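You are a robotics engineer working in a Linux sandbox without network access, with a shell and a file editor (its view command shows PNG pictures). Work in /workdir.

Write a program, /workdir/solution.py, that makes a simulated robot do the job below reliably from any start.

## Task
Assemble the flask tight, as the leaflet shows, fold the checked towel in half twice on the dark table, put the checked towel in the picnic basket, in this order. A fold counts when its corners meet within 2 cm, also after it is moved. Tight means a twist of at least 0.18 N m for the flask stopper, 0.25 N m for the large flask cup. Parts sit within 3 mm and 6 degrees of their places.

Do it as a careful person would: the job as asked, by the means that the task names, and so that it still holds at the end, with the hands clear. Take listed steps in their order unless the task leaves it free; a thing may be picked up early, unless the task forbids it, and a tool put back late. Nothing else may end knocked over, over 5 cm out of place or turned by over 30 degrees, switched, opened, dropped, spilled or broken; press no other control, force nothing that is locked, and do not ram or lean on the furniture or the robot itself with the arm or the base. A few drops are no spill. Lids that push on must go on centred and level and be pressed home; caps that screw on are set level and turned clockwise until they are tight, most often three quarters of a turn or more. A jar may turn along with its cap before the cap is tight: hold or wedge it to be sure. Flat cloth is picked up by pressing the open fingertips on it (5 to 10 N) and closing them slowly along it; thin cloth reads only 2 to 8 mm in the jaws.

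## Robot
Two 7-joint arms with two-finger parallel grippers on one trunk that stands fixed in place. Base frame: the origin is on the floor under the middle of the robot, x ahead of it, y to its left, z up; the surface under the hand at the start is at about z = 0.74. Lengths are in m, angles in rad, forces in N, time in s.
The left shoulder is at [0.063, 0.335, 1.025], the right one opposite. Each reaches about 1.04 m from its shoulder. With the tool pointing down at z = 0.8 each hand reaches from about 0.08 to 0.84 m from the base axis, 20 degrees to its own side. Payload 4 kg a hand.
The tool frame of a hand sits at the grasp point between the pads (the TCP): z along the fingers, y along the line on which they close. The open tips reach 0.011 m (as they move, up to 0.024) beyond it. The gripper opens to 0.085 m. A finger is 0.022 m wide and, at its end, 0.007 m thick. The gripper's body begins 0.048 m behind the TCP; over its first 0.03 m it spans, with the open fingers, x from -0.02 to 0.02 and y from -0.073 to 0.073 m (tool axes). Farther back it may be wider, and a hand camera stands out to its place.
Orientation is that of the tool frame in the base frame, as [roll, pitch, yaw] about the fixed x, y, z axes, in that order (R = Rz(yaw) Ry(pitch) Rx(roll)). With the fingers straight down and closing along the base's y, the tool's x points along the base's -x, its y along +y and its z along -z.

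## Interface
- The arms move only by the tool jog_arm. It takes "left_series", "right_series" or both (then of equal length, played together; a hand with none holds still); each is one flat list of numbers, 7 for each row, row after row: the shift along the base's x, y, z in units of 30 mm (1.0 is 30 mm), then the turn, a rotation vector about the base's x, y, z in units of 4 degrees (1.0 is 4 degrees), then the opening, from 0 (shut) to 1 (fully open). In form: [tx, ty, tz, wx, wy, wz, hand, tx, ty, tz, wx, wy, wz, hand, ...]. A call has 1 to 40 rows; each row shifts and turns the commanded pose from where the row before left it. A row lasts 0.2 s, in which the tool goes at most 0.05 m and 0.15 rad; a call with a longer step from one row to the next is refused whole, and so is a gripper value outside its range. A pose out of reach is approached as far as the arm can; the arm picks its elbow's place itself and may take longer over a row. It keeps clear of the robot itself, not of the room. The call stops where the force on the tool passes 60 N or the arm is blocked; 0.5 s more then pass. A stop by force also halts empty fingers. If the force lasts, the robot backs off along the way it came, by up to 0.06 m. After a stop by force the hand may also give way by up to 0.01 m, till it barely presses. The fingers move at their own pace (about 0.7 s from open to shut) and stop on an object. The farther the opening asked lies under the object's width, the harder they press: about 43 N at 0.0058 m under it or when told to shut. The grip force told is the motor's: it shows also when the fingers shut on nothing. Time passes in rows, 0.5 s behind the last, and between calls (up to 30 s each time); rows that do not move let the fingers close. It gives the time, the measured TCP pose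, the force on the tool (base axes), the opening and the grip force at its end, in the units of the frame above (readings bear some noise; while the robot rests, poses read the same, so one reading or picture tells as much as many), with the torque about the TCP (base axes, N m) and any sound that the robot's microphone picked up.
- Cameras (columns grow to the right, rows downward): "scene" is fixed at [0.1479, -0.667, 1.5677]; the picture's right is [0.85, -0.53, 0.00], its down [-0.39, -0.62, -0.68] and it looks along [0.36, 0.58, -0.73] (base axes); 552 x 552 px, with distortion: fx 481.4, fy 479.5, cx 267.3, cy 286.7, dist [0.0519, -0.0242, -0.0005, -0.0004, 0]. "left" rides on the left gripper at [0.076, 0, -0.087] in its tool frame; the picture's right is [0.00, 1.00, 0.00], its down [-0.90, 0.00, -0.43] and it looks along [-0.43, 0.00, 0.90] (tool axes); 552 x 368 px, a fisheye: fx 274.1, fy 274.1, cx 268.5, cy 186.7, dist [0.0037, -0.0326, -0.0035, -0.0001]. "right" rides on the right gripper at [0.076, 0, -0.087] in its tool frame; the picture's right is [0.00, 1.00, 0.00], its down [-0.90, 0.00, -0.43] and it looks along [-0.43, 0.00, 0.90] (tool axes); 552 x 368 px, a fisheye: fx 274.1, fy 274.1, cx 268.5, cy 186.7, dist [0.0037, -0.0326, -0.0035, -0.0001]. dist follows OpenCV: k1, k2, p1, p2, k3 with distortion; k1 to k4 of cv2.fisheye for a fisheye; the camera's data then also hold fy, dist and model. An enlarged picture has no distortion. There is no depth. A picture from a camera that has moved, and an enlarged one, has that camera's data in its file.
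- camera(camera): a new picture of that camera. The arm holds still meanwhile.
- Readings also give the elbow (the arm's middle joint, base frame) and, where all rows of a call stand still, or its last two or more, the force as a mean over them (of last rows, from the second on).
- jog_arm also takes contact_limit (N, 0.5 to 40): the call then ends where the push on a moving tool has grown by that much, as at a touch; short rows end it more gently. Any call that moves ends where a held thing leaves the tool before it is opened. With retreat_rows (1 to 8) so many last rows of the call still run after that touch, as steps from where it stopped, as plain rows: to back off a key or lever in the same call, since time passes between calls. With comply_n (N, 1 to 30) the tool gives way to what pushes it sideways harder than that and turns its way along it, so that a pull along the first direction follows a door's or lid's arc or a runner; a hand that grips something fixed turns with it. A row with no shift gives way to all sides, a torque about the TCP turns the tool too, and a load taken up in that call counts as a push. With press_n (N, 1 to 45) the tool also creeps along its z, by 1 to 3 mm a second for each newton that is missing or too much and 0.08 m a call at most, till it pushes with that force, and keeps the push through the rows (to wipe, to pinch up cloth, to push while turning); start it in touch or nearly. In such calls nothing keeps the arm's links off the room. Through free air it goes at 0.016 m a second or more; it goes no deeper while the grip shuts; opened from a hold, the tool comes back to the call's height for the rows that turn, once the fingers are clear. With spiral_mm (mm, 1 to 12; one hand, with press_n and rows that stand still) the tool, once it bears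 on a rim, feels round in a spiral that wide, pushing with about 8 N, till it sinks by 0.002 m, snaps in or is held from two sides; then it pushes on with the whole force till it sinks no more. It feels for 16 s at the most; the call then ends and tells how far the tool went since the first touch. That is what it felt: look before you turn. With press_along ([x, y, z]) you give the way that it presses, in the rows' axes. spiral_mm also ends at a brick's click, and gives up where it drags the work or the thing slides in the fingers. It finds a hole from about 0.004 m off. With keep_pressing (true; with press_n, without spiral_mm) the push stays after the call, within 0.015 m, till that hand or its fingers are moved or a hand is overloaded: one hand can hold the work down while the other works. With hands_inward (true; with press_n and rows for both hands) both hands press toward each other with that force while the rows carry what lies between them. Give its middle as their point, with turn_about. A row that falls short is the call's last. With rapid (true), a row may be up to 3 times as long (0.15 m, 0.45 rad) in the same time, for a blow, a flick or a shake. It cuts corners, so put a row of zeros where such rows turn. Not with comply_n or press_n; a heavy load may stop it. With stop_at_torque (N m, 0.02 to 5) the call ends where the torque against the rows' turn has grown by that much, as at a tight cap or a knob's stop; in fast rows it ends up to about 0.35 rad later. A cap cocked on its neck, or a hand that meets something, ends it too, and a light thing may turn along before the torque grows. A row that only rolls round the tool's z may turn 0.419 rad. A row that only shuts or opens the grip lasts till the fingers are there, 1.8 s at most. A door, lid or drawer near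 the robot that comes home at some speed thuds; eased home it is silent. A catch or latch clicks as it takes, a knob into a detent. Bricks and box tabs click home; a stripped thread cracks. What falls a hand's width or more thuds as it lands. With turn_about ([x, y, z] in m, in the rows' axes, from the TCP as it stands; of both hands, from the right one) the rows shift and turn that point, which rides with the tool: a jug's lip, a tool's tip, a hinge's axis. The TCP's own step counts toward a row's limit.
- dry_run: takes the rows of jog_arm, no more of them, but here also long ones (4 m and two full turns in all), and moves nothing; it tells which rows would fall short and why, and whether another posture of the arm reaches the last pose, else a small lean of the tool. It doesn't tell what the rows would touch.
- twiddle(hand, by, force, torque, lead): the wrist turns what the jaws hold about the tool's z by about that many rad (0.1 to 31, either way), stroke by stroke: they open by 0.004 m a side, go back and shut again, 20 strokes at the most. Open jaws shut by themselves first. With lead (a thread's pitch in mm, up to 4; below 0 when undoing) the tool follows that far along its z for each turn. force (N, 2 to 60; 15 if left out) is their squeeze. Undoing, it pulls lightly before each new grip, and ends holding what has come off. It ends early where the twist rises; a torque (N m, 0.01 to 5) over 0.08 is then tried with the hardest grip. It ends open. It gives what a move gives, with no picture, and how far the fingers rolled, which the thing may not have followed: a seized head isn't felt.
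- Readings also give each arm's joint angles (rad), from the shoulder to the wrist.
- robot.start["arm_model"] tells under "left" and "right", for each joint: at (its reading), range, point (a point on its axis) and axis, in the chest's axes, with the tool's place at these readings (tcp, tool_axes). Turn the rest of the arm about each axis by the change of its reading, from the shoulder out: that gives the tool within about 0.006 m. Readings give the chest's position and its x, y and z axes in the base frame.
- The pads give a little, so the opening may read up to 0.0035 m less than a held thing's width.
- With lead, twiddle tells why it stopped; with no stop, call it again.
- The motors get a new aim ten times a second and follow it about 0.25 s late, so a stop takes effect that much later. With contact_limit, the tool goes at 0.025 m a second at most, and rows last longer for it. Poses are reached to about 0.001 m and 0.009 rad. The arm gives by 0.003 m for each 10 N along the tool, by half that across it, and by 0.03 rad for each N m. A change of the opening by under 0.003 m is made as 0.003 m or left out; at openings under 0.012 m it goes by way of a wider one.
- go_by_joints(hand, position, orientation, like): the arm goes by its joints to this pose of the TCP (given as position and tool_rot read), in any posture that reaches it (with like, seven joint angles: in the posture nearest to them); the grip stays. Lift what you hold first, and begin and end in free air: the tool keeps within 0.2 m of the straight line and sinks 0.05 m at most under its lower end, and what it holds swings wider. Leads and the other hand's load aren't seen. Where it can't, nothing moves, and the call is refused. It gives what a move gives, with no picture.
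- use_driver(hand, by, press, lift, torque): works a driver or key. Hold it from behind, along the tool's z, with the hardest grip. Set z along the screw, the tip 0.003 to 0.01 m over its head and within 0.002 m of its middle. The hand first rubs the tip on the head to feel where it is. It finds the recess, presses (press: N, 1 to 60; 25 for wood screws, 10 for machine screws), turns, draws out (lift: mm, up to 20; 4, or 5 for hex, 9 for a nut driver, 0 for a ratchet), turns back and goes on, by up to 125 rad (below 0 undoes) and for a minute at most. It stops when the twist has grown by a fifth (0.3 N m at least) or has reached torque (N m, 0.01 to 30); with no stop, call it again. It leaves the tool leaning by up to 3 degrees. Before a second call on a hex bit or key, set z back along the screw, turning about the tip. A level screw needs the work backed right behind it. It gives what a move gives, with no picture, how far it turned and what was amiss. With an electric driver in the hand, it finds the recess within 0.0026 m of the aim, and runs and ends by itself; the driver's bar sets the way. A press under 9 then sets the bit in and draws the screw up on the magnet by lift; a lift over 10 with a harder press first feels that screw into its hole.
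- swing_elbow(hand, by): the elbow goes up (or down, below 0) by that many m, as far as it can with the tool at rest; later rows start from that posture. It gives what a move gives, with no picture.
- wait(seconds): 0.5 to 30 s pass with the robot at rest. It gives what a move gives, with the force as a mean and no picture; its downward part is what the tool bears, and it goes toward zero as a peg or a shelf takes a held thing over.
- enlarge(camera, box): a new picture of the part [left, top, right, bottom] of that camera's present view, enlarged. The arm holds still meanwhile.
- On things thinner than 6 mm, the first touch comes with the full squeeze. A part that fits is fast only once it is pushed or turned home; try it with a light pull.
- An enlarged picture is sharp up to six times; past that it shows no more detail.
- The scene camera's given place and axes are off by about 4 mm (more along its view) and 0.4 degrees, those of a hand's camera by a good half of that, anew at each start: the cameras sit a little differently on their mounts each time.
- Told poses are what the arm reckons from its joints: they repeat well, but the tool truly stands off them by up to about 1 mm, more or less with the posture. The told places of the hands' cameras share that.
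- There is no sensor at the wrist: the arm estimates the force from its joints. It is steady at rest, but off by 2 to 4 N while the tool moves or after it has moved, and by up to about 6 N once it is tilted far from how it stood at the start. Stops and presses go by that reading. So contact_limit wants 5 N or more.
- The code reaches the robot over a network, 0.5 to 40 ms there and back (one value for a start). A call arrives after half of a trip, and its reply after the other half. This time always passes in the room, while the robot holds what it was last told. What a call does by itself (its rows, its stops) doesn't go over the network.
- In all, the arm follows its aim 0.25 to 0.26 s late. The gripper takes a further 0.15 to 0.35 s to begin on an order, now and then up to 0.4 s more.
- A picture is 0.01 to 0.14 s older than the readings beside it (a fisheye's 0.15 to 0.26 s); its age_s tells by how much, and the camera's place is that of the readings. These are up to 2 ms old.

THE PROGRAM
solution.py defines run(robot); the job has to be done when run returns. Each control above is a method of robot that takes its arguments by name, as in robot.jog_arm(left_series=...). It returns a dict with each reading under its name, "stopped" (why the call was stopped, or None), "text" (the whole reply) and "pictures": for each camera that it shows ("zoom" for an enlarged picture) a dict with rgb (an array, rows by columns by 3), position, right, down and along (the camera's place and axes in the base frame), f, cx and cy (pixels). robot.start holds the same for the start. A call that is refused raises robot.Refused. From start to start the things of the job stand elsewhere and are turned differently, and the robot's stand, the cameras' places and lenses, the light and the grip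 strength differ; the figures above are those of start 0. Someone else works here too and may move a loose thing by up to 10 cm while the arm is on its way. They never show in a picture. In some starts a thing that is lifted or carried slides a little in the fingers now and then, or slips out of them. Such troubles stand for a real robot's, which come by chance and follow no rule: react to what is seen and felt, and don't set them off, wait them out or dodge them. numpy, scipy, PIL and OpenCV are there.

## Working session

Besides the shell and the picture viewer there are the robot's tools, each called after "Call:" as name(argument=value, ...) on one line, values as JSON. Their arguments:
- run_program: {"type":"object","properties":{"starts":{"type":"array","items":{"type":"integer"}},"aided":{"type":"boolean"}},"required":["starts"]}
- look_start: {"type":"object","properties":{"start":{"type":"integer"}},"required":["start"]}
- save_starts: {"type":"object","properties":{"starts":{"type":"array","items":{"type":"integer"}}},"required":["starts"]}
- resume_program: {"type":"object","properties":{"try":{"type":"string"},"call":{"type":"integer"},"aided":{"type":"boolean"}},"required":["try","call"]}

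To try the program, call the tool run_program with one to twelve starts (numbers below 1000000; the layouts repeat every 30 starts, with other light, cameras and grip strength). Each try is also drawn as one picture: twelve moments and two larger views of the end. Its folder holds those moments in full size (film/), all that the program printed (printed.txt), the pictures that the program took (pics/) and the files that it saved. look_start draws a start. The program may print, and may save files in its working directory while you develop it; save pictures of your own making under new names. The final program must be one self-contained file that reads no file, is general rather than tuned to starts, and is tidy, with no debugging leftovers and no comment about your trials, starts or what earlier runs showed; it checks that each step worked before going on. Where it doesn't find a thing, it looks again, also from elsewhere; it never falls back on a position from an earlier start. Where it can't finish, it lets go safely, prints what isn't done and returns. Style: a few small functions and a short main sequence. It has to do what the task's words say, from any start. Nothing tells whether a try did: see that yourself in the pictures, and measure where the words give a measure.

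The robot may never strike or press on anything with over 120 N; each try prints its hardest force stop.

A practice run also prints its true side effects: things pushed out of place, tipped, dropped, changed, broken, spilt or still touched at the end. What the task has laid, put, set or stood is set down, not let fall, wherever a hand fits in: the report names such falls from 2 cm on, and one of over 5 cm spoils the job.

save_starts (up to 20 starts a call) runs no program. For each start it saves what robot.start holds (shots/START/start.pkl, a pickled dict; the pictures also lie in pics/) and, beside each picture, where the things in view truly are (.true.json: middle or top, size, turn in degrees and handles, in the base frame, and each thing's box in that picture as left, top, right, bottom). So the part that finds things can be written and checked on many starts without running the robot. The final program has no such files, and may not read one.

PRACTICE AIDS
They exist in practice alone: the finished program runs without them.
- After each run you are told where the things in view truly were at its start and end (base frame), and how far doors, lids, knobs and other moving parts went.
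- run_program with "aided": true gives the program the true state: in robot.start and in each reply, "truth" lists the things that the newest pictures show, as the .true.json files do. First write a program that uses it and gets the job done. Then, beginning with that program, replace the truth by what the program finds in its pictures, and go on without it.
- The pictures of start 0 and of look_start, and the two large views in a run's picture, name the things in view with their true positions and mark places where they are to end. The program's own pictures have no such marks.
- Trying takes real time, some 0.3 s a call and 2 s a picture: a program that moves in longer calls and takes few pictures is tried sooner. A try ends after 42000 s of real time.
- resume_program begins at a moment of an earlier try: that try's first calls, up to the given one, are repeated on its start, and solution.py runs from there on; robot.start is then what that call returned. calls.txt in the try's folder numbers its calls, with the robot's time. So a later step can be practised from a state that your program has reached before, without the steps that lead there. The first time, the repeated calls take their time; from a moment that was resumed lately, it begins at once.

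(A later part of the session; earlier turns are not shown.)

```bash
cd /workdir; cat src/c_table.py src/d_flask.py
```

```text
# ---------------------------------------------------------------- the table

# tilt: from upright, or None if that is not known; toward: the bearing to which a tilted thing's top points
Thing = namedtuple("Thing", "xy part tilt toward", defaults=(0, 0))
BASKET = (0.29, 0.205, 0.055)               # its length, width and height
BASKET_FLOOR = 0.005                        # how thick its floor is


def thing_axis(thing):
    """A thing's part, its place, and its axis as seen from above."""
    return thing.part, thing.xy, np.sin(thing.tilt or 0) * heading(thing.toward)


def basket_inset(offsets, angle):
    """How far inside the basket's outline these offsets from its middle lie, if its long side has this bearing."""
    return (np.divide(BASKET[:2], 2) - np.abs(offsets @ np.transpose([heading(angle), heading(angle + np.pi / 2)]))).min(-1)


def front_edge(views, about, ys):
    """Where the table's near edge runs, given roughly that and the ys of its bare cells."""
    grid = Grid((about - 0.03, np.percentile(ys, 20)), (about + 0.03, np.percentile(ys, 80)), 0.002)
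    redness = np.median(blend(views, grid.level(0))[..., 1], 1)
    return grid.xy[np.argmax(np.gradient(ndimage.gaussian_filter1d(redness, 1))), 0, 0]


class Table:
    """What stands where: the top's edges, leaflets, low clutter, and loose things as upright cylinders."""

    def __init__(self, views):
        self.grid = grid = Grid((0.1, -1.1), (1.05, 0.95), 0.005)
        points, x = grid.level(0), grid.xy[..., 0]
        seen = np.array([in_view(view, points) for view in views])
        light, red, blue = np.moveaxis([tones(sample(view, points), wood_colour(view)) for view in views], -1, 0)
        wood = seen & (np.abs(light + 0.05) < 0.45) & (np.abs(red + 0.04) < 0.11) & (np.abs(blue - 0.04) < 0.12)
        grey = seen & (red < -0.17) & (blue > 0.12)
        self.bare = morph(wood.sum(0) > 0.25 * seen.sum(0), cv2.MORPH_OPEN, 1)
        top = largest(morph(self.bare, cv2.MORPH_OPEN, 3))
        self.front, self.back = front_edge(views, np.percentile(x[top], 0.2), grid.xy[top][:, 1]), np.percentile(x[top], 99.8)
        self.top = hull(largest(morph(self.bare, cv2.MORPH_OPEN, 1)))
        paper = (grey.sum(0) > 0.5 * seen.sum(0)) & ~self.bare & (x > self.front) & (x < self.back - 0.01)
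        self.tall, self.walls, self.basket = np.zeros(grid.shape, bool), np.zeros(grid.shape, bool), None
        for sheet in blobs(morph(morph(paper, cv2.MORPH_CLOSE, 1), cv2.MORPH_OPEN, 3)):
            if sheet.sum() > 150 and x[sheet].max() > self.back - 0.1 and x[sheet].min() > self.front + 0.15:
                self.tall |= hull(sheet)
        self.to_tall, self.things = self.distances(self.tall), {}
        self.parts = {part.name: part for part in (FLASK, *PARTS)}
        edges = blend(views, Grid(grid.low, grid.xy[-1, -1] + 0.001, grid.pitch / 2).level(0.005), edginess)[::2, ::2, 0]
        busy = (edges > np.median(edges[top]) + 0.9) & (x > self.front + 0.015) & (x < self.back - 0.025)
        self.set_clutter(morph(ndimage.binary_fill_holes(busy), cv2.MORPH_ERODE, 1))

    def distances(self, mask):
        return ndimage.distance_transform_edt(~mask) * self.grid.pitch

    def set_clutter(self, mask):
        self.clutter, self.to_clutter = mask, self.distances(mask | self.tall)

    def set_basket(self, basket):
        """Note where the basket stands; its walls count as clutter."""
        others, self.basket = self.clutter & ~self.walls, basket
        self.walls = self.in_basket(self.grid.xy) & ~self.in_basket(self.grid.xy, 0.012)
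        self.set_clutter(others | self.walls)

    def in_basket(self, xy, inset=0.0):
        return basket_inset(xy - self.basket[0], self.basket[1]) > inset

    def wipe(self, xy, radius):
        """Strike a loose thing's own traces from the clutter."""
        away = length(self.grid.xy - xy)
        labels, _ = ndimage.label(self.clutter)
        for label in set(labels[away < radius]) - {0}:
            trace = labels == label
            self.set_clutter(self.clutter & ~(trace if away[trace].max() < radius + 0.06 else away < radius + 0.025))

    def holds(self, xy):
        """Whether a thing could stand at these places."""
        return ((self.grid.lookup(1.0 * self.top, xy) > 0.5) & (xy[..., 0] > self.front + 0.01) & (xy[..., 0] < self.back - 0.01)
                & (self.grid.lookup(self.to_tall, xy) > 0.01))

    def apart(self, xy, but=()):
        """How far these places lie from the nearest loose thing's middle."""
        return np.min([np.ones(np.shape(xy)[:-1])] + [length(xy - thing.xy) for name, thing in self.things.items()
                                                      if name not in but], 0)

    def room(self, centres, radii, but=(), slack=0):
        """The least gap between these balls and everything that stands on the table, give or take the slack."""
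        xy, height = centres[..., :2], centres[..., 2] - TABLE
        foot = xy - np.multiply.outer(height.clip(0, 0.29), [0.24, 0])        # leaflets lean back
        sides = [(self.grid.lookup(self.to_tall, foot), 0.29), (self.back + 0.03 - xy[..., 0], 9),
                 (self.grid.lookup(self.to_clutter, xy) - slack, 0.075)]
        for part, middle, axis in (thing_axis(thing) for name, thing in self.things.items() if name not in but):
            along = np.clip((xy - middle) @ axis, -part.height / 2, part.height / 2)
            sides.append((length(xy - middle - np.multiply.outer(along, axis)) - part.radius - slack,
                          max(part.height * (1 - length(axis)), 2 * part.radius * length(axis))))
        gaps = [np.hypot(np.maximum(across, 0), np.maximum(height - top, 0)) for across, top in sides]
        return (np.min(gaps, 0) - radii).min(-1)

    def spots(self, name, near, apart):
        """Free places for a loose thing, best first: so far from the others, and near this place."""
        xy = self.grid.xy[::3, ::3].reshape(-1, 2)
        xy = xy[(xy[:, 0] > self.front + 0.07) & (xy[:, 0] < self.back - 0.05) & self.holds(xy - [0, 0.1])
                & (self.grid.lookup(self.to_clutter, xy) > 0.055)]
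        gap = self.apart(xy, [name])
        order = np.argsort(0.1 * length(xy - near) - np.minimum(gap, apart))
        return xy[order][gap[order] > 0.07]


def hand_balls(position, attitude, width, load=None):
    """Balls that cover the hand and its load."""
    pad = width / 2
    paired = [(0, pad + 0.004, 0.008, 0.012), (0, pad + 0.012, -0.018, 0.015), (0, 0.052, -0.058, 0.022),
              (0.076, 0.02, -0.1, 0.03)]
    balls = paired + [(x, -y, z, radius) for x, y, z, radius in paired]
    balls = np.array(balls + [(0, 0, -z, 0.045) for z in (0.1, 0.15, 0.2, 0.25, 0.31)])
    centres, radii = position + balls[:, :3] @ tool_axes(attitude).T, balls[:, 3]
    if load:
        radius = load.part.radius
        centres, radii = np.vstack([centres, position - UP * (load.hang - radius / 2)]), np.append(radii, radius)
    return centres, radii


def hand_room(table, poses, width, load=None, but=(), slack=0):
    return min(table.room(*hand_balls(*pose, width, load), but, slack) for pose in poses)


def draw_in(arm, position, attitude):
    """The place nearest to this one, at its height, that the arm reaches in this attitude."""
    outward = np.append(heading(bearing(position - 0.31 * tool_axes(attitude)[:, 2] - arm.shoulder)), 0)
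    for shift in sorted(np.arange(-0.3, 0.15, 0.01), key=abs):
        if arm.reaches(position + shift * outward, attitude, 0.008):
            return position + shift * outward
    return position


def elbow_astray(arm):
    return abs(arm.read("joint angles")[2]) > 0.3


def unwind(arm):
    """If an empty arm has strayed from its usual posture, bring it back to that high over the table."""
    if elbow_astray(arm) and not arm.load and arm.width > 0:
        log("UNWIND", arm.side, arm.read("joint angles"))
        attitude = np.array([bearing(arm.aim - arm.shoulder), 0.2, 0])
        arm.swing(draw_in(arm, at(arm.aim, max(arm.aim[2] - TABLE, 0.32)), attitude), attitude)


def travel(arm, table, position, attitude, pause=0):
    """Go up, across and down to a pose, clear of everything on the way; a load is kept as low as that allows."""
    def clear_height(place, held):
        def merit(height):
            pose = draw_in(arm, at(place, height), held), held
            return min(hand_room(table, [pose], arm.width, arm.load, slack=0.025 if arm.load else 0.1), 0.02)

        return max(np.arange(floor, max(floor + 0.01, 0.5), 0.02), key=lambda height: merit(height) - 0.001 * height)

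    ends = arm.aim[2] - TABLE, position[2] - TABLE
    floor = max(min(ends), 0.025 + arm.load.hang) if arm.load else max(ends)
    across = [(arm.aim, arm.attitude)] + arm.line([*position[:2], arm.aim[2]], attitude, 0.035)
    heights = ndimage.maximum_filter1d([clear_height(*pose) for pose in across], 3 if arm.load else 999)
    route = [(draw_in(arm, at(place, height), held), held) for (place, held), height in zip(across, heights)]
    poses = []
    for pose in route + [(position, attitude)]:
        poses += arm.line(*pose, step=0.036 if arm.load else 0.045, start=poses[-1] if poses else None)
    if not play({arm: poses + poses[-1:] * pause}):
        unwind(arm)
        raise Mishap(f"the {arm.side} arm was stopped on its way")


def best_attitude(arm, table, poses_of, width, pitches=(0,), but=(), yaws=np.arange(-3.6, 3.6, 0.15)):
    """(room, attitude) in which the arm reaches all positions of poses_of(attitude) with the most room."""
    choices = []
    for pitch in pitches:
        for yaw in yaws:
            attitude = np.array([yaw, pitch, 0])
            poses = [(position, attitude) for position in poses_of(attitude)]
            if all(arm.reaches(*pose) for pose in poses):
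                room = hand_room(table, poses, width, but=but)
                twist = abs(yaw - bearing(poses[0][0] - arm.shoulder))
                choices.append((min(room, 0.025) - 0.002 * twist - 0.03 * abs(pitch), room, attitude))
    return max(choices, key=lambda choice: choice[0])[1:] if choices else (-1, None)


def rest_pose(arm):
    return np.array([0.42, 1.45 * arm.shoulder[1], 1.12]), np.array([0, 0.1, 0])


def rest(arm, table):
    """Park the arm high up on its own side, with its elbow up."""
    if length(arm.aim - rest_pose(arm)[0]) > 0.001:
        travel(arm, table, *rest_pose(arm))
    if elbow_astray(arm):
        arm.swing(*rest_pose(arm))


def rest_both(arms, table):
    for arm in arms:
        rest(arm, table)


def get_ready(arms):
    """Bring both arms from any start to their resting places."""
    play({arm: arm.line([0.42, arm.aim[1], 1.15]) for arm in arms})
    for arm in arms:
        arm.swing(*rest_pose(arm))


def survey(arms):
    """Hand pictures of the whole table, in three rows."""
    views = []
    for x, pitch, order in [(0.64, 0.5, 1), (0.5, 0.35, -1), (0.43, -0.15, 1)]:
        for sideways in [(0.6, -0.2), (0.4, -0.4), (0.2, -0.6), (0.0, -0.75)][::order]:
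            paths = {arm: arm.line([x, y, 1.08], (0, pitch, 0)) for arm, y in zip(arms, sideways)}
            play({arm: poses + poses[-1:] * 3 for arm, poses in paths.items()})
            views += [arm.picture() for arm in arms]
    for index, arm in enumerate(arms):
        arm.wood = np.median([wood_colour(view) for view in views[index::2]], 0)
    return views


def find_basket(views):
    """The middle of the wicker basket and the bearing of its long side, by its rim; None if that isn't seen."""
    def best_place(angle):
        inset = basket_inset(offsets, angle)
        wall, beyond = (np.exp(-((inset - middle) / 0.003) ** 2) for middle in (0.005, -0.005))
        _, contrast, _, cell = cv2.minMaxLoc(cv2.filter2D(yellow, -1, wall / wall.sum() - beyond / beyond.sum()))
        return contrast, grid.places(np.array(cell))[0], angle

    grid, offsets = Grid((0.15, -1.15), (0.95, 0.15), 0.003), 0.003 * np.dstack(np.mgrid[-65:66, -65:66])
    yellow = np.clip(-blend(views, grid.level(BASKET[2]))[..., 1:].sum(-1), 0, 0.3)
    contrast, *basket = max(map(best_place, np.arange(-1.5, 1.5, 0.015)), key=lambda match: match[0])
    log("basket", basket, contrast)
    return basket if contrast > 0.08 else None


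# ---------------------------------------------------------------- finding and carrying parts

Load = namedtuple("Load", "part hang")      # hang: the TCP's height above the part's foot
LEANS = (0, 0.2, 0.35, 0.5, 0.65)           # pitches that take a hand beyond its upright reach


def lens_over(point, attitude, distance=0.187):
    """Where the TCP stands when the hand camera is straight above this point."""
    return point + distance * UP - tool_axes(attitude) @ LENS


def measure(arm, thing):
    """The thing, placed exactly by its top face as seen from above; None if it doesn't stand upright about there."""
    part, top = thing.part, at(thing.xy, thing.part.height)
    picture = arm.close_up(top, part.rim + 0.016)
    centre, contrast = fit_rims(picture, top, rims_of(part), 0.009)
    face = sample(picture, (centre + max((part.hole + part.rim) / 2, part.rim - 0.003) * SPOKES)[None])
    unlike = np.percentile(stray(tones(face, arm.wood), part), 80)
    plain = np.arange(max(part.hole + 0.0014, 0.004), part.rim - 0.0014, 0.0002)
    rings = rim_contrast(picture, centre, plain).max() if len(plain) > 10 else 0
    log("measure", part.name, part.height, (centre - top)[:2], "c", contrast / len(rims_of(part)), "u", unlike, "r", rings, "true", miss(arm, part.name, centre))
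    if contrast < part.clear * len(rims_of(part)) or unlike > 0.65 or rings > 0.36 and thing.tilt != 0:
        return None
    return Thing(centre[:2], part)


def examine(arm, thing):
    """How a thing that was dropped stands or lies, as seen from above; None if it isn't about there."""
    picture = arm.close_up(at(thing.xy, thing.part.radius), extent(thing.part) + 0.03)
    merit, xy, tilt, toward = fit_silhouette(picture, arm.wood, thing.part, thing.xy)
    log("examine", thing.part.name, merit, xy, tilt, toward, V["fits"], tru(arm, thing.part.name))
    fallen = Thing(xy, thing.part, tilt, toward) if merit > 0.27 else None
    return measure(arm, fallen if fallen and tilt == UPSIDE_DOWN else thing) or fallen


def look_around(arm, table, thing, wide):
    """Likely places of a thing, from new pictures near where it was or over a wide stretch of the table."""
    views, name = [], thing.part.name
    for x in (table.front + 0.14, table.back - 0.14) if wide else thing.xy[:1]:
        for sideways in (-0.3, -0.1, 0.1, 0.3) if wide else (-0.09, 0, 0.09):
            target = at((x, thing.xy[1] + sideways), 0)
            attitude = np.array([bearing(target - arm.shoulder) / 2, 0.2, 0])
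            travel(arm, table, draw_in(arm, lens_over(target, attitude, 0.44), attitude), attitude, pause=3)
            views.append(arm.picture())

    def free(xy):
        return table.holds(xy) & (table.apart(xy, [name]) > 0.03) & (length(xy - thing.xy) < (0.6 if wide else 0.2))
< truncated lines 283-411 >
...tact_limit=7)
    show(arm, "tipped")


def lying_grasp(arm, table, thing):
    """A fallen part as a lump that is taken from above, and the attitude for that (camera toward its top at best) or None."""
    part, height = thing.part, grip_height(SHAPES[thing.part.name], thing.tilt)
    top = part.height if thing.tilt == UPSIDE_DOWN else height + part.radius
    lump = Thing(thing.xy, part._replace(radius=max(part.radius, part.height / 2), waist=SHAPES[part.name].grip[0],
                                         height=top, hold=top - height + 0.011))
    attitudes = (grasp_attitude(arm, table, lump, yaws=thing.toward + np.arange(-2 * np.pi, 5, step))
                 for step in ([0.15] if thing.tilt == UPSIDE_DOWN else [2 * np.pi, np.pi]))
    return lump, next((attitude for attitude in attitudes if attitude is not None), None)


def stand_up(arm, table, thing):
    """Carry a fallen part to a roomy place and turn it upright there, in one or two strokes.
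    A flask that is held with its neck away from the camera is only laid there, to be taken the other way round."""
    part, tilt, (lump, attitude) = thing.part, thing.tilt, lying_grasp(arm, table, thing)
    turns = [tilt] if tilt < UPSIDE_DOWN else [2.0] if part is SEAL else [LYING, LYING]
    forward = tilt == UPSIDE_DOWN or np.cos(attitude[0] - thing.toward) > 0
    pitches = turns[0] * np.array([-0.35, 0.65] if forward else [0.65, -0.35])
    pick(arm, table, lump, attitude)
    xy, yaw = turning_place(arm, table, part.name, pitches, (0.025, max(0.025, part.height / 2)))
    lower(arm, table, xy, np.array([yaw, 0, 0]))
    for done in range(len(turns) if forward or part.name != FLASK.name else 0):
        tip_up(arm, SHAPES[part.name], xy, tilt - sum(turns[:done]), pitches)
    arm.load, table.things[part.name] = None, Thing(xy, part, None)
    arm.grip(open_width(lump.part))
    arm.go(arm.aim - 0.06 * arm.axes[:, 2])
    arm.go(at(arm.aim, max(part.height + 0.05, 0.15)))
    arm.go(attitude=[yaw, 0, 0])


def pick_up_fallen(arms, table, thing):
    """Stand a fallen part up with the nearer arm that can take it; if neither can, move its nearest neighbour away."""
    for arm, other in sorted((arms, arms[::-1]), key=lambda pair: length(thing.xy - pair[0].shoulder[:2])):
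        if lying_grasp(arm, table, thing)[1] is not None:
            rest(other, table)
            return stand_up(arm, table, thing)
    standing = {name: length(other.xy - thing.xy) for name, other in table.things.items() if other.tilt == 0}
    if min(standing.values(), default=1) > 0.14:
        raise Failure(f"the {thing.part.name} lies where no hand can take it")
    name = min(standing, key=standing.get)
    move(arms, table, name, table.spots(name, table.things[name].xy, 0.15))


def find(arm, other, table, name):
    """Locate a thing with this arm, and get it upright if it has fallen over."""
    for _ in range(7):
        rest(other, table)
        if elbow_astray(arm) and not arm.load:
            rest(arm, table)
        thing = locate(arm, table, name)
        if thing.tilt == 0:
            return thing
        if arm.load:
            raise Mishap(f"the {name} has fallen over")
        pick_up_fallen((arm, other), table, thing)
    raise Failure(f"the {name} would not stand")


def move(arms, table, name, spots):
    """Carry a thing to the first of these places that one of the arms can bring it to."""
    arms = sorted(arms, key=lambda arm: length(table.things[name].xy - arm.shoulder[:2]))
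    thing = find(*arms, table, name)
    grasps = [(arm, grasp_attitude(arm, table, thing, pitch)) for pitch in LEANS for arm in arms]
    for xy in spots:
        for arm, attitude in grasps:
            if attitude is not None and grasp_attitude(arm, table, Thing(xy, thing.part), attitude[1]) is not None:
                if arm is not arms[0] and length(find(*arms[::-1], table, name).xy - thing.xy) > 0.008:
                    raise Mishap(f"the {name} was shifted")
                pick(arm, table, table.things[name], attitude)
                return put_down(arm, table, [xy])
    raise Failure(f"neither hand can move the {name}")


def recover(arms, table):
    """After a mishap: stand a held part on the table, or note where one was lost."""
    for arm in arms:
        if arm.load:
            part = arm.load.part
            if holds(arm):
                put_down(arm, table, table.spots(part.name, arm.aim[:2], 0.11))
            else:
                table.things[part.name] = Thing(arm.position[:2], part)
                let_go(arm)
            table.things[part.name] = Thing(table.things[part.name].xy, table.parts[part.name], None)


def persist(arms, table, step, *arguments):
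    """Do a step, starting it anew after each mishap."""
    for _ in range(6):
        try:
            recover(arms, table)
            return step(arms, table, *arguments)
        except Mishap as mishap:
            print(f"{mishap}; trying again")
            log("MISHAP", mishap); show(arms[0], "mishap"); show(arms[1], "mishap")
    raise Failure(f"{step.__name__} kept going wrong")


# ---------------------------------------------------------------- assembling the flask

def workable(arms, table, xy, margin=0.0):
    """Whether the first arm can build on a flask here while the second holds it from the side."""
    builder, holder = (length(xy - arm.shoulder[:2]) for arm in arms)
    return np.min([builder - 0.355, 0.605 - builder, holder - 0.725, 0.975 - holder,
                   table.grid.lookup(table.to_tall, xy) - 0.145, xy[..., 0] - table.front - 0.04], 0) > margin


def work_spots(arms, table):
    spots = table.spots(FLASK.name, table.things[FLASK.name].xy, 0.12)
    return spots[workable(arms, table, spots, 0.007)]


def share_roles(arms, table):
    """(builder, holder): the arm that can take more of the parts builds."""
    def merit(pair):
        within = sum(grasp_attitude(pair[0], table, table.things[part.name]) is not None for part in PARTS)
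        return len(work_spots(pair, table)) > 0, within

    return max((arms, arms[::-1]), key=merit)


def calibrate(arm, table, point, sight, glances=()):
    """Find a camera's sideways error by looking down on a point from three sides, and its error in height
    by glancing at the point from these poses; sight() tells where the point seems to be."""
    attitudes = [np.array([bearing(point - arm.shoulder) + turn, 0, 0]) for turn in (-1.4, 0, 1.4)]
    equations, sightings = [], []
    for position, attitude in [(lens_over(point, attitude), attitude) for attitude in attitudes] + list(glances):
        travel(arm, table, position, attitude, pause=3)
        axes = tool_axes(attitude)
        sightings.extend(sight())
        equations.extend(np.hstack([np.eye(2), axes[:2] - np.outer(slant(position + axes @ LENS - point), axes[2])]))
    solution = np.linalg.lstsq(equations, sightings, rcond=1e-6)[0]
    log("calibrate", arm.side, 1000 * solution[2:], np.round(1000 * (equations @ solution - sightings), 1))
    if length(equations @ solution - sightings) > 0.0015 + 0.001 * len(glances):
        raise Mishap("the camera's sightings disagree")
    arm.lens_error += solution[2:]


def calibrate_on_flask(arms, table):
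    def sight():
        seen = measure(arms[0], flask)
        if not seen:
            raise Mishap("the flask went out of sight")
        return seen.xy

    flask = find(*arms, table, FLASK.name)
    calibrate(arms[0], table, at(flask.xy, FLASK.height), sight)


def set_up(arms, table, apart):
    """Stand the flask where both arms can work on it, unless it is there and so far from the loose parts."""
    xy = table.things[FLASK.name].xy
    if table.things[FLASK.name].tilt != 0 or not workable(arms, table, xy) or table.apart(xy, [FLASK.name]) < apart:
        move(arms, table, FLASK.name, work_spots(arms, table))


def in_hand(arm):
    """The edges on the load's top as the hand camera sees them, on a grid that is fixed in the hand."""
    part, hang = arm.load
    arm.go(pause=1)
    top = arm.position + arm.axes[:, 2] * (hang - part.height)
    cells = Grid([-part.rim - 0.008] * 2, [part.rim + 0.008] * 2, 0.0003).xy
    view = np.sqrt(sample(arm.close_up(top, part.rim + 0.012), top + cells @ arm.axes[:, :2].T))
    edges = np.sqrt(length(np.concatenate(np.gradient(cv2.GaussianBlur(view, (0, 0), 1.5), axis=(0, 1)), -1)))
    return edges, length(cells)


def slip(part, before, after):
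    """How far the load's top has shifted between two sights of it in the hand."""
    (first, radius), (second, _), inner = before, after, (slice(20, -20),) * 2
    rims = np.min([np.abs(radius - rim) for rim in rims_of(part)], 0) < 0.005
    match = cv2.matchTemplate(second, np.float32((first - first[rims].mean()) * rims)[inner], cv2.TM_CCORR)
    log("slip", np.subtract(cv2.minMaxLoc(match)[3], 20) * 0.3)
    return 0.0003 * length(np.subtract(cv2.minMaxLoc(match)[3], 20))


def take(arms, table, part):
    """The builder takes a part with its fingers upright, once it stands where that can be done."""
    builder = arms[0]
    if grasp_attitude(builder, table, table.things[part.name]) is None:
        spots = table.spots(part.name, table.things[FLASK.name].xy, 0.12)
        move(arms, table, part.name, (xy for xy in spots if grasp_attitude(builder, table, Thing(xy, part)) is not None))
    thing = find(*arms, table, part.name)
    attitude = grasp_attitude(builder, table, thing)
    if attitude is None:
        raise Mishap(f"the {part.name} got out of reach")
    pick(builder, table, thing, attitude)


def lower_onto(arm, xy, depth):
    """Lower the TCP over the flask, feeling for the way in if need be; True if it bears at that height.
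    A thread may take hold somewhat higher."""
    for spiral, slack in ((0, 0.003), (3, 0.007 if arm.load.part.thread else 0.003)):
        if spiral:
            arm.go(pause=2, press_n=8, spiral_mm=spiral)
            show(arm, "spiral")
            xy = arm.position[:2]
        touched = not arm.go(at(xy, depth - 0.012), pause=1, contact_limit=7)
        log("over seat", arm.position[2] - TABLE - depth, touched)
        if arm.position[2] - TABLE < depth + slack:
            return touched
    return False


def hold_flask(holder, table, xy):
    """Take the flask by its sleeve from the side and press it to the table; returns the way back."""
    def approach(turn):
        attitude = np.array([bearing(xy - holder.shoulder[:2]) + turn, 1.35, 0])
        back = -np.append(heading(attitude[0]), 0)
        return [(at(xy, height) + out * back, attitude) for out, height in ((0.2, 0.37), (0.1, 0.115), (0, 0.092))]

    ways = [way for way in map(approach, (0, 0.15, -0.15, 0.3, -0.3)) if all(holder.reaches(*pose) for pose in way)]
    ways.sort(key=lambda way: -min(hand_room(table, way, JAWS, but=[FLASK.name]), 0.015))
    holder.grip(JAWS)
    way = next((way for way in ways if holder.swing(*way[0])), None)
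    if way is None:
        raise Mishap("the second hand cannot reach the flask")
    holder.go(*way[1])
    holder.settle(*way[2])
    holder.grip(0)
    holder.go(pause=3, press_n=16, press_along=[0, 0, -1], keep_pressing=True)
    show(holder, "holding")
    return way[::-1]


def release_flask(holder, way):
    holder.go(holder.position + 0.0003 * UP)
    holder.grip(JAWS)
    for pose in way[1:]:
        holder.go(*pose)
    holder.swing(*rest_pose(holder))


def tighten(arm, part):
    """Screw the held part down its whole thread; True once a further stroke meets the full twist at its start."""
    turned = 0
    for _ in range(4):
        reply = arm.call("twiddle", hand=arm.side, by=20, force=20, torque=TWISTS[part.name], lead=1000 * LEAD)
        arm.resync()
        arm.width = arm.opening
        turned += reply["fingers rolled"]
        show(arm, "twiddle"); log("   ", tru(arm, part.name))
        if "twist at the wrist rose" in reply["text"] and reply["fingers rolled"] < 1:
            return turned > 0.7 * 2 * np.pi * part.thread / LEAD
    return False


def topped_with(part):
    """The flask with this part on top; till the large cup is on, it is still taken by its own shoulder."""
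    height = part.seat + part.height
    topped = part._replace(name=FLASK.name, radius=FLASK.radius, height=height)
    return topped if part is LARGE_CUP else topped._replace(waist=FLASK.waist, hold=height - RING.seat - RING.height - 0.002)


def mount(arms, table, part):
    """Take a part and seat it on the flask."""
    builder, holder = arms
    set_up(arms, table, 0.06)
    take(arms, table, part)
    hang, gripped = builder.load.hang, in_hand(builder)
    xy, flask = find(*arms, table, FLASK.name)[:2]
    if not workable(arms, table, xy):
        raise Mishap("the flask was shifted")
    if slip(part, gripped, in_hand(builder)) > 0.0015 or not holds(builder):
        raise Mishap(f"the {part.name} slid in the fingers")
    attitude = np.array([bearing(xy - builder.shoulder[:2]), 0, 0])
    travel(builder, table, at(xy, flask.height + hang + 0.025), attitude)
    builder.settle(at(xy, flask.height + hang + 0.01), attitude)
    if not lower_onto(builder, xy, max(part.seat + part.thread + hang, flask.height - PALM)):
        builder.go(at(builder.aim, flask.height + hang + 0.02))
        raise Mishap(f"the {part.name} did not go on")
    if part is not SLEEVE:
        builder.go(pause=3, press_n=10)
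    tight = True
    if part.thread:
        way = hold_flask(holder, table, builder.position[:2])
        tight = tighten(builder, part)
    let_go(builder)
    builder.go(at(builder.aim, max(flask.height, part.seat + part.height) + 0.04))
    if part.thread:
        release_flask(holder, way)
    if not tight:
        raise Failure(f"the {part.name} did not get tight")
    if part.seat + part.height > flask.height:
        table.parts[FLASK.name] = topped_with(part)
        table.things[FLASK.name] = Thing(builder.position[:2], table.parts[FLASK.name])


def assemble(arms):
    """Build the flask up from its parts, in the leaflet's order; returns it as it stands then."""
    views = survey(arms)
    pickle.dump(views, open("survey.pkl", "wb"))
    table = Table(views)
    for part in (FLASK, *PARTS):
        places = candidates(part, views, lambda xy: table.holds(xy) & (table.apart(xy) > 0.035))
        table.things[part.name] = Thing(places[0] if places else np.array([table.front + 0.2, 0.2]), part)
        log("first", part.name, np.round(V["scores"], 2), miss(arms[0], part.name, table.things[part.name].xy, True))
        table.wipe(table.things[part.name].xy, part.radius)
    arms = share_roles(arms, table)
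    log("builder", arms[0].side)
    persist(arms, table, set_up, 0.1)
    persist(arms, table, calibrate_on_flask)
    for part in PARTS:
        persist(arms, table, mount, part)
        log("mounted", part.name, arms[0].readings["clock"])
    flask = persist(arms, table, lambda arms, table: find(*arms, table, FLASK.name))
    rest_both(arms, table)
    return flask
```

```bash
cd /workdir; cat src/e_cloth.py
```

```text
# ---------------------------------------------------------------- seeing the towel

LONG, SHORT = 0.43, 0.313                   # the towel's sides
CHECK = 0.0391                              # the period of its checks
STRIPE = 0.008                              # from each of its middle lines to the middle of the next red stripe
PATCH = Grid([-0.024] * 2, [0.036] * 2, 0.0004).xy      # cells round one of its corners, counted along its sides

# What the towel lies on. mix: of tones, in which it stands out from that; reach: cells within which its rim is sought.
Ground = namedtuple("Ground", "mix reach")
WOOD, WICKER = Ground((1, -0.5, -1.3), 20), Ground((1, 2, 1), 3)

# A stretch in which to look for the towel: its limits along x and its middle along y.
Zone = namedtuple("Zone", "near far y ground", defaults=[WOOD])


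def look_down(arms, zone):
    """Pictures from these hands, high over the near and the far part of the zone, so that no glare is in all."""
    for arm in arms:
        arm.width = JAWS
    follow({arm: [(draw_in(arm, at(arm.aim, max(arm.aim[2] - TABLE, 0.2)), arm.attitude), arm.attitude)]
            for arm in arms}, step=0.045)
    views, apart = [], 0.17 * (len(arms) - 1)
    for ahead, pitch in ((0.08, 0.4), (0.25, 0)):
        attitude = np.array([0, pitch, 0])
        places = {arm: lens_over(at((zone.near + ahead, zone.y - apart * arm.winding), 0), attitude, 0.42) for arm in arms}
        follow({arm: [(draw_in(arm, place, attitude), attitude)] for arm, place in places.items()}, step=0.045, pause=3)
        views += [arm.picture() for arm in arms]
    for arm in filter(elbow_astray, arms):
        log("elbow reset", arm.side, arm.read("joint angles"))
        arm.swing(arm.aim, arm.attitude)
    return views


def look_closely(arm, table, xy):
    """An enlarged picture of a place, taken from straight above it."""
    point = at(xy, 0.004)
    room, attitude = best_attitude(arm, table, lambda pose: [lens_over(point, pose)], arm.width, LEANS)
    if room <= 0:
        raise Mishap("the towel is out of the camera's reach")
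    travel(arm, table, lens_over(point, attitude), attitude, pause=3)
    return arm.close_up(point, 0.04)


def glance_poses(arm, table, point, about):
    """Two poses at about this bearing from a point, in which the camera looks back on it at different slants."""
    def places(attitude):
        return [lens_over(point + distance * np.append(heading(side), 0), attitude, 0.14) for distance in (0.125, 0.25)]

    for side in about + np.array([0, 0.25, -0.25, 0.5, -0.5]):
        yaws = [yaw for yaw in np.arange(-3.6, 3.6, 0.1) if np.cos(yaw - side) > 0.75]
        room, attitude = best_attitude(arm, table, places, JAWS, [-0.55], yaws=yaws)
        if room > 0:
            return [(place, attitude) for place in places(attitude)]
    raise Mishap("there is no room to glance into the basket")


def calibrate_on_texture(arm, table, point, glances=()):
    def sight():
        level = np.log(sample(arm.close_up(point, 0.055), grid.level(point[2] - TABLE)) + 8)
        views.append(cv2.GaussianBlur(level, (0, 0), 2) - cv2.GaussianBlur(level, (0, 0), 15))
        match = cv2.matchTemplate(views[-1], views[0][75:-75, 75:-75], cv2.TM_CCOEFF_NORMED)
        keep_level(level, match)
        return grid.places(np.array(cv2.minMaxLoc(match)[3]))[0]

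    grid, views = Grid(point[:2] - 0.045, point[:2] + 0.045, 0.0003), []
    calibrate(arm, table, point, sight, glances)


def local_mean(values, cells, blur):
    """Around each cell of a grid, the mean of the values in the chosen cells."""
    return ndimage.gaussian_filter(values * cells, blur) / (ndimage.gaussian_filter(1.0 * cells, blur) + 1e-9)


def cream_cells(rgb, wood):
    """Which cells of a level view look like the towel's cream squares."""
    light, red, blue = np.moveaxis(tones(rgb, wood), -1, 0)
    paler = ndimage.gaussian_filter(red, 7) - ndimage.gaussian_filter(red, 1)
    return (red < -0.15) & ((paler > 0.04) | (rgb[..., 1] > 250)) & (red + blue < 0.03) & (light > -1.1)


def checked_cells(cream, seen):
    """The largest patch of cells that lie between cream squares in most of the views that show them."""
    checked = [morph(morph(squares, cv2.MORPH_OPEN, 1), cv2.MORPH_CLOSE, 11) for squares in cream & seen]
    pieces = blobs(morph(np.sum(checked & seen, 0) > 0.55 * seen.sum(0), cv2.MORPH_OPEN, 2))
    if not pieces or pieces[0].sum() < 3000:
        raise Mishap("the towel is not to be seen")
    return ndimage.binary_fill_holes(pieces[0])


def towel_cells(light, red, blue, cream, on_table, mix, reach):
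    """The checked cells and all up to the rim round them, in a mix of tones that evens out checks and glare."""
    wicker = morph(np.ma.median(red + blue, 0).filled(0) < -0.25, cv2.MORPH_OPEN, 5)
    foreign = morph(wicker, cv2.MORPH_DILATE, 2) | light.mask.all(0)
    core = checked_cells(cream & morph(on_table, cv2.MORPH_ERODE, 2) & ~foreign, ~light.mask)
    outside = foreign | ~morph(core, cv2.MORPH_DILATE, 18)
    mixed = cv2.GaussianBlur(np.ma.median(mix[0] * light + mix[1] * red + mix[2] * blue, 0).filled(-1), (0, 0), 0.7)
    ground = local_mean(mixed, on_table & ~foreign & ~morph(core, cv2.MORPH_DILATE, 11), 12)
    cloth = local_mean(mixed, core, 12)
    bright = mixed > np.max([ground + 0.2, (ground + cloth) / 2, cloth - 0.25], 0)
    inside = largest(morph(core | bright & ~outside, cv2.MORPH_ERODE, 1))
    image = cv2.merge([np.uint8(np.clip(100 + 120 * mixed, 0, 255))] * 3)
    cells = cv2.watershed(image, np.int32(np.where(inside, 2, outside | ~morph(inside, cv2.MORPH_DILATE, reach)))) == 2
    return ndimage.binary_fill_holes(largest(morph(morph(cells, cv2.MORPH_CLOSE, 2), cv2.MORPH_OPEN, 1)))


class Outline:
    """The towel as seen from above: the cells that it covers, and which way its checks run."""

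    def __init__(self, views, table, zone):
        self.grid = grid = Grid((zone.near - 0.04, zone.y - 0.62), (zone.near + 0.46, zone.y + 0.45), 0.002)
        points = grid.level(0.003)
        x = grid.xy[..., 0]
        seen = np.array([in_view(view, points) for view in views]) & (x > zone.near - 0.02) & (x < zone.far)
        levels = [(cv2.blur(sample(view, points), (2, 2)), wood_colour(view)) for view in views]
        light, red, blue = (np.ma.array(tone, mask=~seen) for tone in np.moveaxis([tones(*level) for level in levels], -1, 0))
        cream = np.array([cream_cells(*level) for level in levels])
        self.mask = towel_cells(light, red, blue, cream, x > zone.near + 0.008, *zone.ground)
        self.handy = (x > zone.near + 0.03) & (x < zone.far - 0.04) & (table.grid.lookup(table.to_clutter, grid.xy) > 0.035)
        self.area = self.mask.sum() * grid.pitch ** 2
        self.depth = (ndimage.distance_transform_edt(self.mask) - ndimage.distance_transform_edt(~self.mask)) * grid.pitch
        redness = red.mean(0).filled(0)
        self.checks = (redness - redness[self.mask].mean()) * (self.depth > 0.004)
        waves = {angle: np.exp(2j * np.pi / CHECK * grid.xy @ heading(angle)) for angle in np.arange(12) * np.pi / 12}
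        self.grain = sum(np.exp(4j * angle) * np.abs(ndimage.gaussian_filter(self.checks * wave, 10)) ** 2
                         for angle, wave in waves.items())
        self.clear = 0.3 * np.percentile(np.abs(self.grain[self.mask]), 90)
        cells = cv2.findNonZero(self.mask.astype(np.uint8))
        self.vertices = grid.places(cv2.approxPolyDP(cv2.convexHull(cells), 4, True))
        box = grid.places(cv2.boxPoints(cv2.minAreaRect(cells)))
        self.centre = box.mean(0)
        self.ahead = unit(max(box - np.roll(box, 1, 0), key=lambda side: side[0] / length(side)))
        self.left = heading(bearing(self.ahead) + np.pi / 2)
        self.size = np.ptp(box @ np.transpose([self.ahead, self.left]), axis=0)
        self.folded = 0.88 * self.size.prod() < self.area < 0.56 * LONG * SHORT

    def edge(self, start, direction):
        """Where a ray from this place leaves the towel."""
        across = np.multiply.outer(np.linspace(-0.02, 0.02, 11), heading(bearing(direction) + np.pi / 2))
        rays = start + across[:, None] + np.multiply.outer(np.arange(0.0005, 0.3, 0.001), direction)
        return start + direction * 0.001 * np.median((self.grid.lookup(self.depth, rays) > 0).sum(1))

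    def chord(self, through, direction):
        """How wide the towel is along this line."""
        return length(self.edge(through, direction) - self.edge(through, -direction))

    def inside(self, xy, inset):
        """The place nearest to this one that lies so far inside the towel, and where a hand can pinch it."""
        places = self.grid.xy[(self.depth >= min(inset, self.depth.max())) & self.handy]
        if not len(places):
            return self.inside(xy, inset - 0.01) if inset > 0.01 else xy
        return places[np.argmin(length(places - xy))]

    def middle_line(self, guesses, across):
        """These places, shifted onto the towel's middle line by the stripe beside it; None if they are too far off."""
        offsets = self.grid.xy[self.mask] - guesses[:, None]
        waves = np.exp(2j * np.pi / CHECK * offsets @ across - (length(offsets) / 0.04) ** 2) @ self.checks[self.mask]
        shifts = np.angle(waves) / (2 * np.pi) * CHECK
        shifts -= np.copysign(STRIPE, np.median(shifts))
        log("    stripe", np.round(1000 * shifts, 1))
        return guesses + np.outer(shifts, across) if np.abs(shifts).max() < 0.9 * STRIPE else None

    def along_checks(self, places, angle):
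        """From 1 where clear checks run at this angle, over 0 where they are blurred, to -1 where they cross it."""
        grain = self.grid.lookup(self.grain, places)
        return np.mean(np.cos(np.angle(grain) - 4 * angle) * np.minimum(np.abs(grain) / self.clear, 1))

    def corner_likeness(self, vertex):
        """How much a vertex looks like one of the towel's own corners, from 0 to 1."""
        offsets = self.grid.xy[self.mask] - vertex
        offsets = offsets[(length(offsets) < 0.07) & (length(offsets) > 0.025)]
        spread = len(offsets) * self.grid.pitch ** 2 / (0.07 ** 2 - 0.025 ** 2) * 2
        inward = bearing(offsets.sum(0))
        squareness = 1 - abs(spread - 1.62) / 0.7
        return max(squareness, 0) * max(self.along_checks(vertex + 0.05 * heading(inward), inward + np.pi / 4), 0)

    def hem_likeness(self, first, second):
        """How much the line between two vertices looks like a long hem, by its length, course, checks and ends."""
        span, angle, line = length(second - first), bearing(second - first), np.linspace(first, second, 13)[2:-2]
        astray = np.mean(np.abs(self.grid.lookup(self.depth, line)))
        beside = line + 0.025 * self.inward(first, second)
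        hem = max(self.along_checks(beside, angle), 0) * max(1 - astray / 0.025, 0)
        ends = [self.corner_likeness(vertex) for vertex in (first, second)]
        short = min(ends) * (abs(span - SHORT) < 0.02)
        return hem * (1.6 * min(span / LONG, 1) - 2 * short) + 0.8 * sum(ends) - abs(span - LONG) / 0.25

    def inward(self, first, second):
        """The direction from the line between two vertices into the towel."""
        across = heading(bearing(second - first) + np.pi / 2)
        return across if across @ (self.centre - first) > 0 else -across

    def corner(self, end, side):
        """Where the near (-1) or far (1) edge meets the left (1) or right (-1) one, and how far the cloth stays from there."""
        outward = end * self.ahead, side * self.left
        cells = self.grid.xy[self.mask]
        inner = cells[np.argmax(cells @ sum(outward))] - 0.045 * sum(outward)
        xy = sum(self.edge(inner, direction) for direction in outward) - inner
        return xy, -float(self.grid.lookup(self.depth, xy))


def see_towel(arms, table, zone):
    views = look_down(arms, zone)
    outline = Outline(views, table, zone)
    record(arms, views, table, zone, outline)
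    return outline


def corner_cells(rgb):
    """Which cells of a patch round a corner show cloth."""
    depth = PATCH.min(-1)
    image = tones(rgb, np.median(rgb[depth > 0.012], 0))
    seeds = np.select([image[..., 0] + image[..., 1] < -0.55, depth > 0.012, depth > 0, depth > -0.017],
                      [cv2.GC_BGD, cv2.GC_FGD, cv2.GC_PR_FGD, cv2.GC_PR_BGD], cv2.GC_BGD)
    cv2.setRNGSeed(0)
    labels = cv2.grabCut(np.uint8(np.clip(160 + image * [100, 200, 200], 0, 255)), np.uint8(seeds),
                         None, None, None, 3, cv2.GC_INIT_WITH_MASK)[0]
    return largest(morph(morph(labels % 2, cv2.MORPH_CLOSE, 4), cv2.MORPH_OPEN, 3))


class Corner:
    """A corner of an outline as seen from close by: where its sides meet, and how far the cloth stays from there."""

    def __init__(self, arm, table, outline, end, side):
        self.rough, rough_miss = outline.corner(end, side)
        self.inward = np.array([-end * outline.ahead, -side * outline.left])
        view = look_closely(arm, table, self.rough)
        cloth = corner_cells(self.patch(view, 0.005))
        offset = PATCH[cloth & (PATCH.max(-1) < 0.028)].min(0, initial=0.028)
        self.tip = self.rough + offset @ self.inward
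        self.miss = max(length(PATCH[cloth] - offset).min(), rough_miss - 0.01)
        keep_corner(arm, self, [view])

    def patch(self, view, height):
        points = np.dstack([self.rough + PATCH @ self.inward, np.full(PATCH.shape[:2], TABLE + height)])
        return cv2.GaussianBlur(sample(view, points), (0, 0), 0.8)

    def outermost(self, view):
        """The point at mid height behind which this view shows the cloth reach farthest out over the wicker."""
        rgb = self.patch(view, 0.019)
        pink = tones(rgb, np.median(rgb[PATCH.min(-1) > 0.02], 0))[..., 1:].sum(-1)
        cells = PATCH[morph(cv2.GaussianBlur(pink, (0, 0), 1) > -0.15, cv2.MORPH_OPEN, 2)]
        return at(self.rough + cells[cells.sum(1).argmin()] @ self.inward, 0.019)

    def top(self, arm, table):
        """Where the tip of the top layer stands in the basket, by two glances across the towel."""
        point, sights = at(self.tip, 0.015), []
        for pose in glance_poses(arm, table, point, bearing(self.inward.sum(0))):
            travel(arm, table, *pose, pause=3)
            view = arm.close_up(point, 0.05)
            tip = self.outermost(view)
            sights.append((tip, slant(view["position"] - tip)))
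            keep_view(self, view)
        (first, steep), (second, flat) = sights
        return first + np.append(steep, 1) * ((first - second)[:2] @ (flat - steep)) / length(flat - steep) ** 2


def shows_flap(arm, table, centre, sides):
    """Whether the dark line under a raised edge runs anywhere across the top of the folded towel."""
    middle, attitude = at(centre, 0.008), np.array([0, 0.25, 0])
    travel(arm, table, draw_in(arm, lens_over(middle, attitude, 0.35), attitude), attitude, pause=3)
    points = middle + Grid((-0.084, -0.056), (0.084, 0.056), 0.0007).xy @ np.column_stack([sides, (0, 0)])
    view = arm.close_up(middle, 0.15)
    red = np.log(cv2.GaussianBlur(sample(view, points)[..., 0], (0, 0), 1) + 1)
    lines = cv2.morphologyEx(red, cv2.MORPH_BLACKHAT, disc(5))
    keep_top(arm, view, centre, sides, lines)
    return np.percentile(lines, 99.5) > 0.08


def corner_gap(arm, table, outline, end, side):
    """How far apart the folded towel's corners may lie at most, by their stack and the sides that run to it."""
    stack = Corner(arm, table, outline, end, side)
    top = stack.top(arm, table) - at(stack.tip, BASKET_FLOOR + 0.001) if table.in_basket(stack.tip) else 0 * UP
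    keep_stack(arm, stack, top)
    tips = np.array([Corner(arm, table, outline, *which).tip for which in ((-end, side), (end, -side))])
    depth, width = ((tips - stack.tip) * stack.inward).sum(1)
    gap = max(np.hypot(1.6 * (depth - 0.211), abs(width - SHORT / 2) + 0.004), 2.2 * stack.miss)
    log("   GAP %.1f level %.1f L %.1f W %.1f miss %.1f height %.1f" % tuple(1000 * np.array([max(gap, length(top)), gap, depth, width, stack.miss, top[2]])))
    return np.inf if shows_flap(arm, table, tips.mean(0), stack.inward) else max(gap, length(top))


# ---------------------------------------------------------------- handling cloth

BITE = 0.05                                 # how much cloth a pinch gathers
ABREAST = -np.pi / 2                        # bearing from the left hand to the right one when they are side by side
TILTS = sorted(((pitch, roll) for pitch in np.arange(-0.9, 1, 0.1) for roll in np.arange(-0.9, 1, 0.1)),
               key=lambda tilt: np.hypot(*tilt))[:250]


def tips_of(arm):
    return arm.position + tip_reach(arm.width) * arm.axes[:, 2]


def stance(arm, table, tips, yaw, pitch=0, roll=0):
    """The pose that puts the shut fingertips at this point, as near to this attitude as can be, or None."""
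    for turn in (0, 0.3, -0.3, 0.7, -0.7, 1.2, -1.2):
        for tilt in TILTS:
            attitude = np.array([yaw + turn, pitch + tilt[0], roll + tilt[1]])
            position = tips + 0.011 * abs(np.sin(attitude[1])) * UP - tip_reach(0) * tool_axes(attitude)[:, 2]
            if (arm.reaches(position, attitude) and arm.posture(position, attitude)[5] > 0.2
                    and hand_room(table, [(position, attitude)], BITE) > 0.003):
                return position, attitude
    return None


def follow(routes, step=0.03, pause=0, **options):
    """Lead the arms through their poses in step with each other; True if they got to the end."""
    paths = {arm: [(arm.aim, arm.attitude)] for arm in routes}
    for goals in zip(*routes.values()):
        if any(goal is None for goal in goals):
            raise Mishap("the towel is out of reach")
        count = max(len(arm.line(*goal, step, start=paths[arm][-1])) for arm, goal in zip(routes, goals))
        for arm, goal in zip(routes, goals):
            paths[arm] += arm.line(*goal, count=count, start=paths[arm][-1])
    return play({arm: poses[1:] + poses[-1:] * pause for arm, poses in paths.items()}, **options)


def lift(arms, height, **options):
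    return follow({arm: [(arm.aim + height * UP, arm.attitude)] for arm in arms}, **options)


def arms_gap(poses):
    """The least distance between the middle lines of the two forearms and hands in these poses."""
    lines = []
    for arm, (position, attitude) in poses.items():
        along = tool_axes(attitude)[:, 2]
        wrist, lean = position - 0.31 * along, arm.posture(position, attitude)[1]
        elbow = arm.shoulder + UPPER * np.append(np.sin(lean) * heading(bearing(wrist - arm.shoulder)), np.cos(lean))
        lines.append(np.vstack([np.linspace(elbow, wrist, 9), np.linspace(wrist, position - 0.1 * along, 6)]))
    return length(lines[0][:, None] - lines[1]).min()


def holding(arms, least=0.0012):
    return [arm for arm in arms if arm.width == 0 and arm.opening > least]


def squeeze(arm):
    """Give the order to shut anew if the fingers have stalled before they press."""
    if arm.read("finger_force") < 20:
        arm.grip(0.0035)
        arm.grip(0)


def gather(poses, bite):
    """Press the open fingertips on the cloth, close them along it and lift it a little."""
    for arm in poses:
        if arm.width == 0:
            arm.go(poses[arm][0] + 0.004 * UP)
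        arm.width = bite
    follow({arm: [(position + height * UP, attitude) for height in (0.03, 0.008)]
            for arm, (position, attitude) in poses.items()}, pause=2)
    widths = [bite] * 5 + [*np.arange(bite - 0.006, 0.002, -0.006), 0, 0, 0]
    rows = [float(value) for width in widths for value in (0, 0, 0, 0, 0, 0, width / JAWS)]
    next(iter(poses)).call("jog_arm", **{f"{arm.side}_series": rows for arm in poses},
                           press_n=9, press_along=[0, 0, -1])
    for arm in poses:
        arm.width = 0
        arm.resync()
    lift(poses, 0.004, pause=2)
    for arm in poses:
        squeeze(arm)
    lift(poses, 0.016, step=0.015, pause=1)
    st(poses, "lifted %d" % (1000 * bite))


def approach(poses):
    """Bring the hands over their poses, each from its own side."""
    if any(pose is None for pose in poses.values()):
        raise Mishap("the towel is out of reach")
    for arm in poses:
        arm.width = BITE
    high = {arm: (draw_in(arm, position + [0, -0.07 * arm.winding, 0.24], attitude), attitude)
            for arm, (position, attitude) in poses.items()}
    low = {arm: (position + 0.06 * UP, attitude) for arm, (position, attitude) in poses.items()}
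    if not follow({arm: [high[arm], low[arm]] for arm in poses}, step=0.045):
        if any(length(arm.position - low[arm][0]) > 0.01 for arm in poses):
            raise Mishap("the hands were stopped on their way to the towel")


def pinch(poses, bite=BITE):
    """Pinch the cloth under the hands; one that gets none tries a wider bite."""
    for wider in (0, 0.005, 0.012, 0.02):
        gather({arm: pose for arm, pose in poses.items() if not holding([arm])}, bite + wider)
        if holding(poses, 0.015):
            break
        if len(holding(poses)) == len(poses):
            return
    release(list(poses), 0.035)
    raise Mishap("the fingers did not get the towel")


def release(arms, width=0.022):
    if not arms:
        return
    for arm in arms:
        arm.width = width
    lift(arms, 0)
    follow({arm: [(arm.aim - 0.07 * arm.axes[:, 2], arm.attitude)] for arm in arms}, step=0.02)


class Carrier:
    """Two hands that hold the towel between them and turn with it."""

    def __init__(self, arms, table):
        self.arms, self.table, self.tilts = arms, table, np.zeros((2, 2))
        self.yaws = [arm.attitude[0] - self.axis for arm in arms]
        self.span = self.distance

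    @property
    def middle(self):
        return np.mean([tips_of(arm)[:2] for arm in self.arms], 0)

    @property
    def distance(self):
        return length(tips_of(self.arms[1]) - tips_of(self.arms[0]))

    @property
    def axis(self):
        return ABREAST + wrap(bearing(tips_of(self.arms[1]) - tips_of(self.arms[0])) - ABREAST)

    def keep_pitches(self):
        self.tilts[:, 0] = [arm.attitude[1] for arm in self.arms]

    def go(self, stations, **options):
        """Lead the hands through (middle, height, axis) stations; True if they got to the end."""
        return follow({arm: [stance(arm, self.table, at(middle + side * self.span * heading(axis), height),
                                    yaw + axis, *tilt) for middle, height, axis in stations]
                       for arm, side, yaw, tilt in zip(self.arms, (-0.5, 0.5), self.yaws, self.tilts)}, **options)

    def carry(self, stations, **options):
        if not self.go(stations, **options) or len(holding(self.arms)) < 2:
            raise Mishap("the towel did not follow both hands")

    def stretch(self, zone):
        """Lift the towel over the zone and draw the hands apart till it is taut."""
        over = np.array([self.table.front + 0.13, zone.y])
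        self.span -= 0.01
        if self.span < SHORT:
            self.keep_pitches()
        self.carry([(self.middle, 0.2, (self.axis + ABREAST) / 2), (over, 0.38, ABREAST)], step=0.04)
        self.span = 0.53
        self.go([(over, 0.38, ABREAST)], contact_limit=5)
        self.span = self.distance - 0.008
        st(self.arms, f"taut {self.span:.3f}")

    def lean(self, axis, swings):
        """From now on swing each hand's fingertips by so many rad along x and y, while the hands stand on this axis."""
        for yaw, tilt, swing in zip(self.yaws, self.tilts, swings):
            tilt += [heading(yaw + axis + side) @ swing for side in (0, np.pi / 2)]

    def lay(self, y, hang, end, height=0.004, lean=0.0, axis=ABREAST):
        """Let the towel hang before the table and draw it up over the edge, which smooths it, as far as x = end.
        Where that is too near for the whole towel, a last pull upward fetches the rest."""
        def stations(*places):
            return [(np.array([x, y]), z, axis) for x, z in places]

        front = self.table.front
        before, shortfall = max(front - 0.07, (front + STAND) / 2), max(front + hang - 0.018 - end, 0)
        self.carry(stations((before, hang + 0.02)), pause=4)
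        self.carry(stations((before, 0.42 * hang), (front - 0.02, 0.36 * hang), (front + 0.06, 0.05)))
        self.lean(axis, [(-lean, 0)] * 2)
        self.carry(stations((end - max(0.03 - 3 * shortfall, 0), height + 0.02 + 2 * shortfall), (end, height)))

    def lay_sideways(self, zone, turn):
        """Turn the towel so far and draw it out from right to left, with the hands leaning apart."""
        x, axis = min(self.table.front + 0.21, zone.far - 0.035 - self.span / 2), ABREAST + turn
        self.lean(axis, [(0.3, 0.5 * arm.winding) for arm in self.arms])
        self.carry([(np.array([x - 0.03, zone.y - 0.1]), 0.47, axis - turn / 2), (np.array([x, zone.y - 0.25]), 0.47, axis)], pause=3)
        self.carry([(np.array([x, zone.y + y]), z, axis) for y, z in ((-0.13, 0.3), (0, 0.17), (0.12, 0.05), (0.22, 0.008))])


def trail(arm, other, table, zone):
    """Lay the towel out with one hand, from that arm's side of the zone to the other."""
    rest(other, table)
    x = table.front + 0.16
    stations = [(tips_of(arm), 0.25)] + [((x, zone.y + arm.winding * y), z) for y, z in
                                         ((-0.2, 0.46), (-0.1, 0.4), (0.17, 0.06), (0.24, 0.015))]
    follow({arm: [stance(arm, table, at(xy, z), bearing(xy[:2] - arm.shoulder[:2])) for xy, z in stations]}, step=0.04)
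    release([arm])
    rest(arm, table)
```

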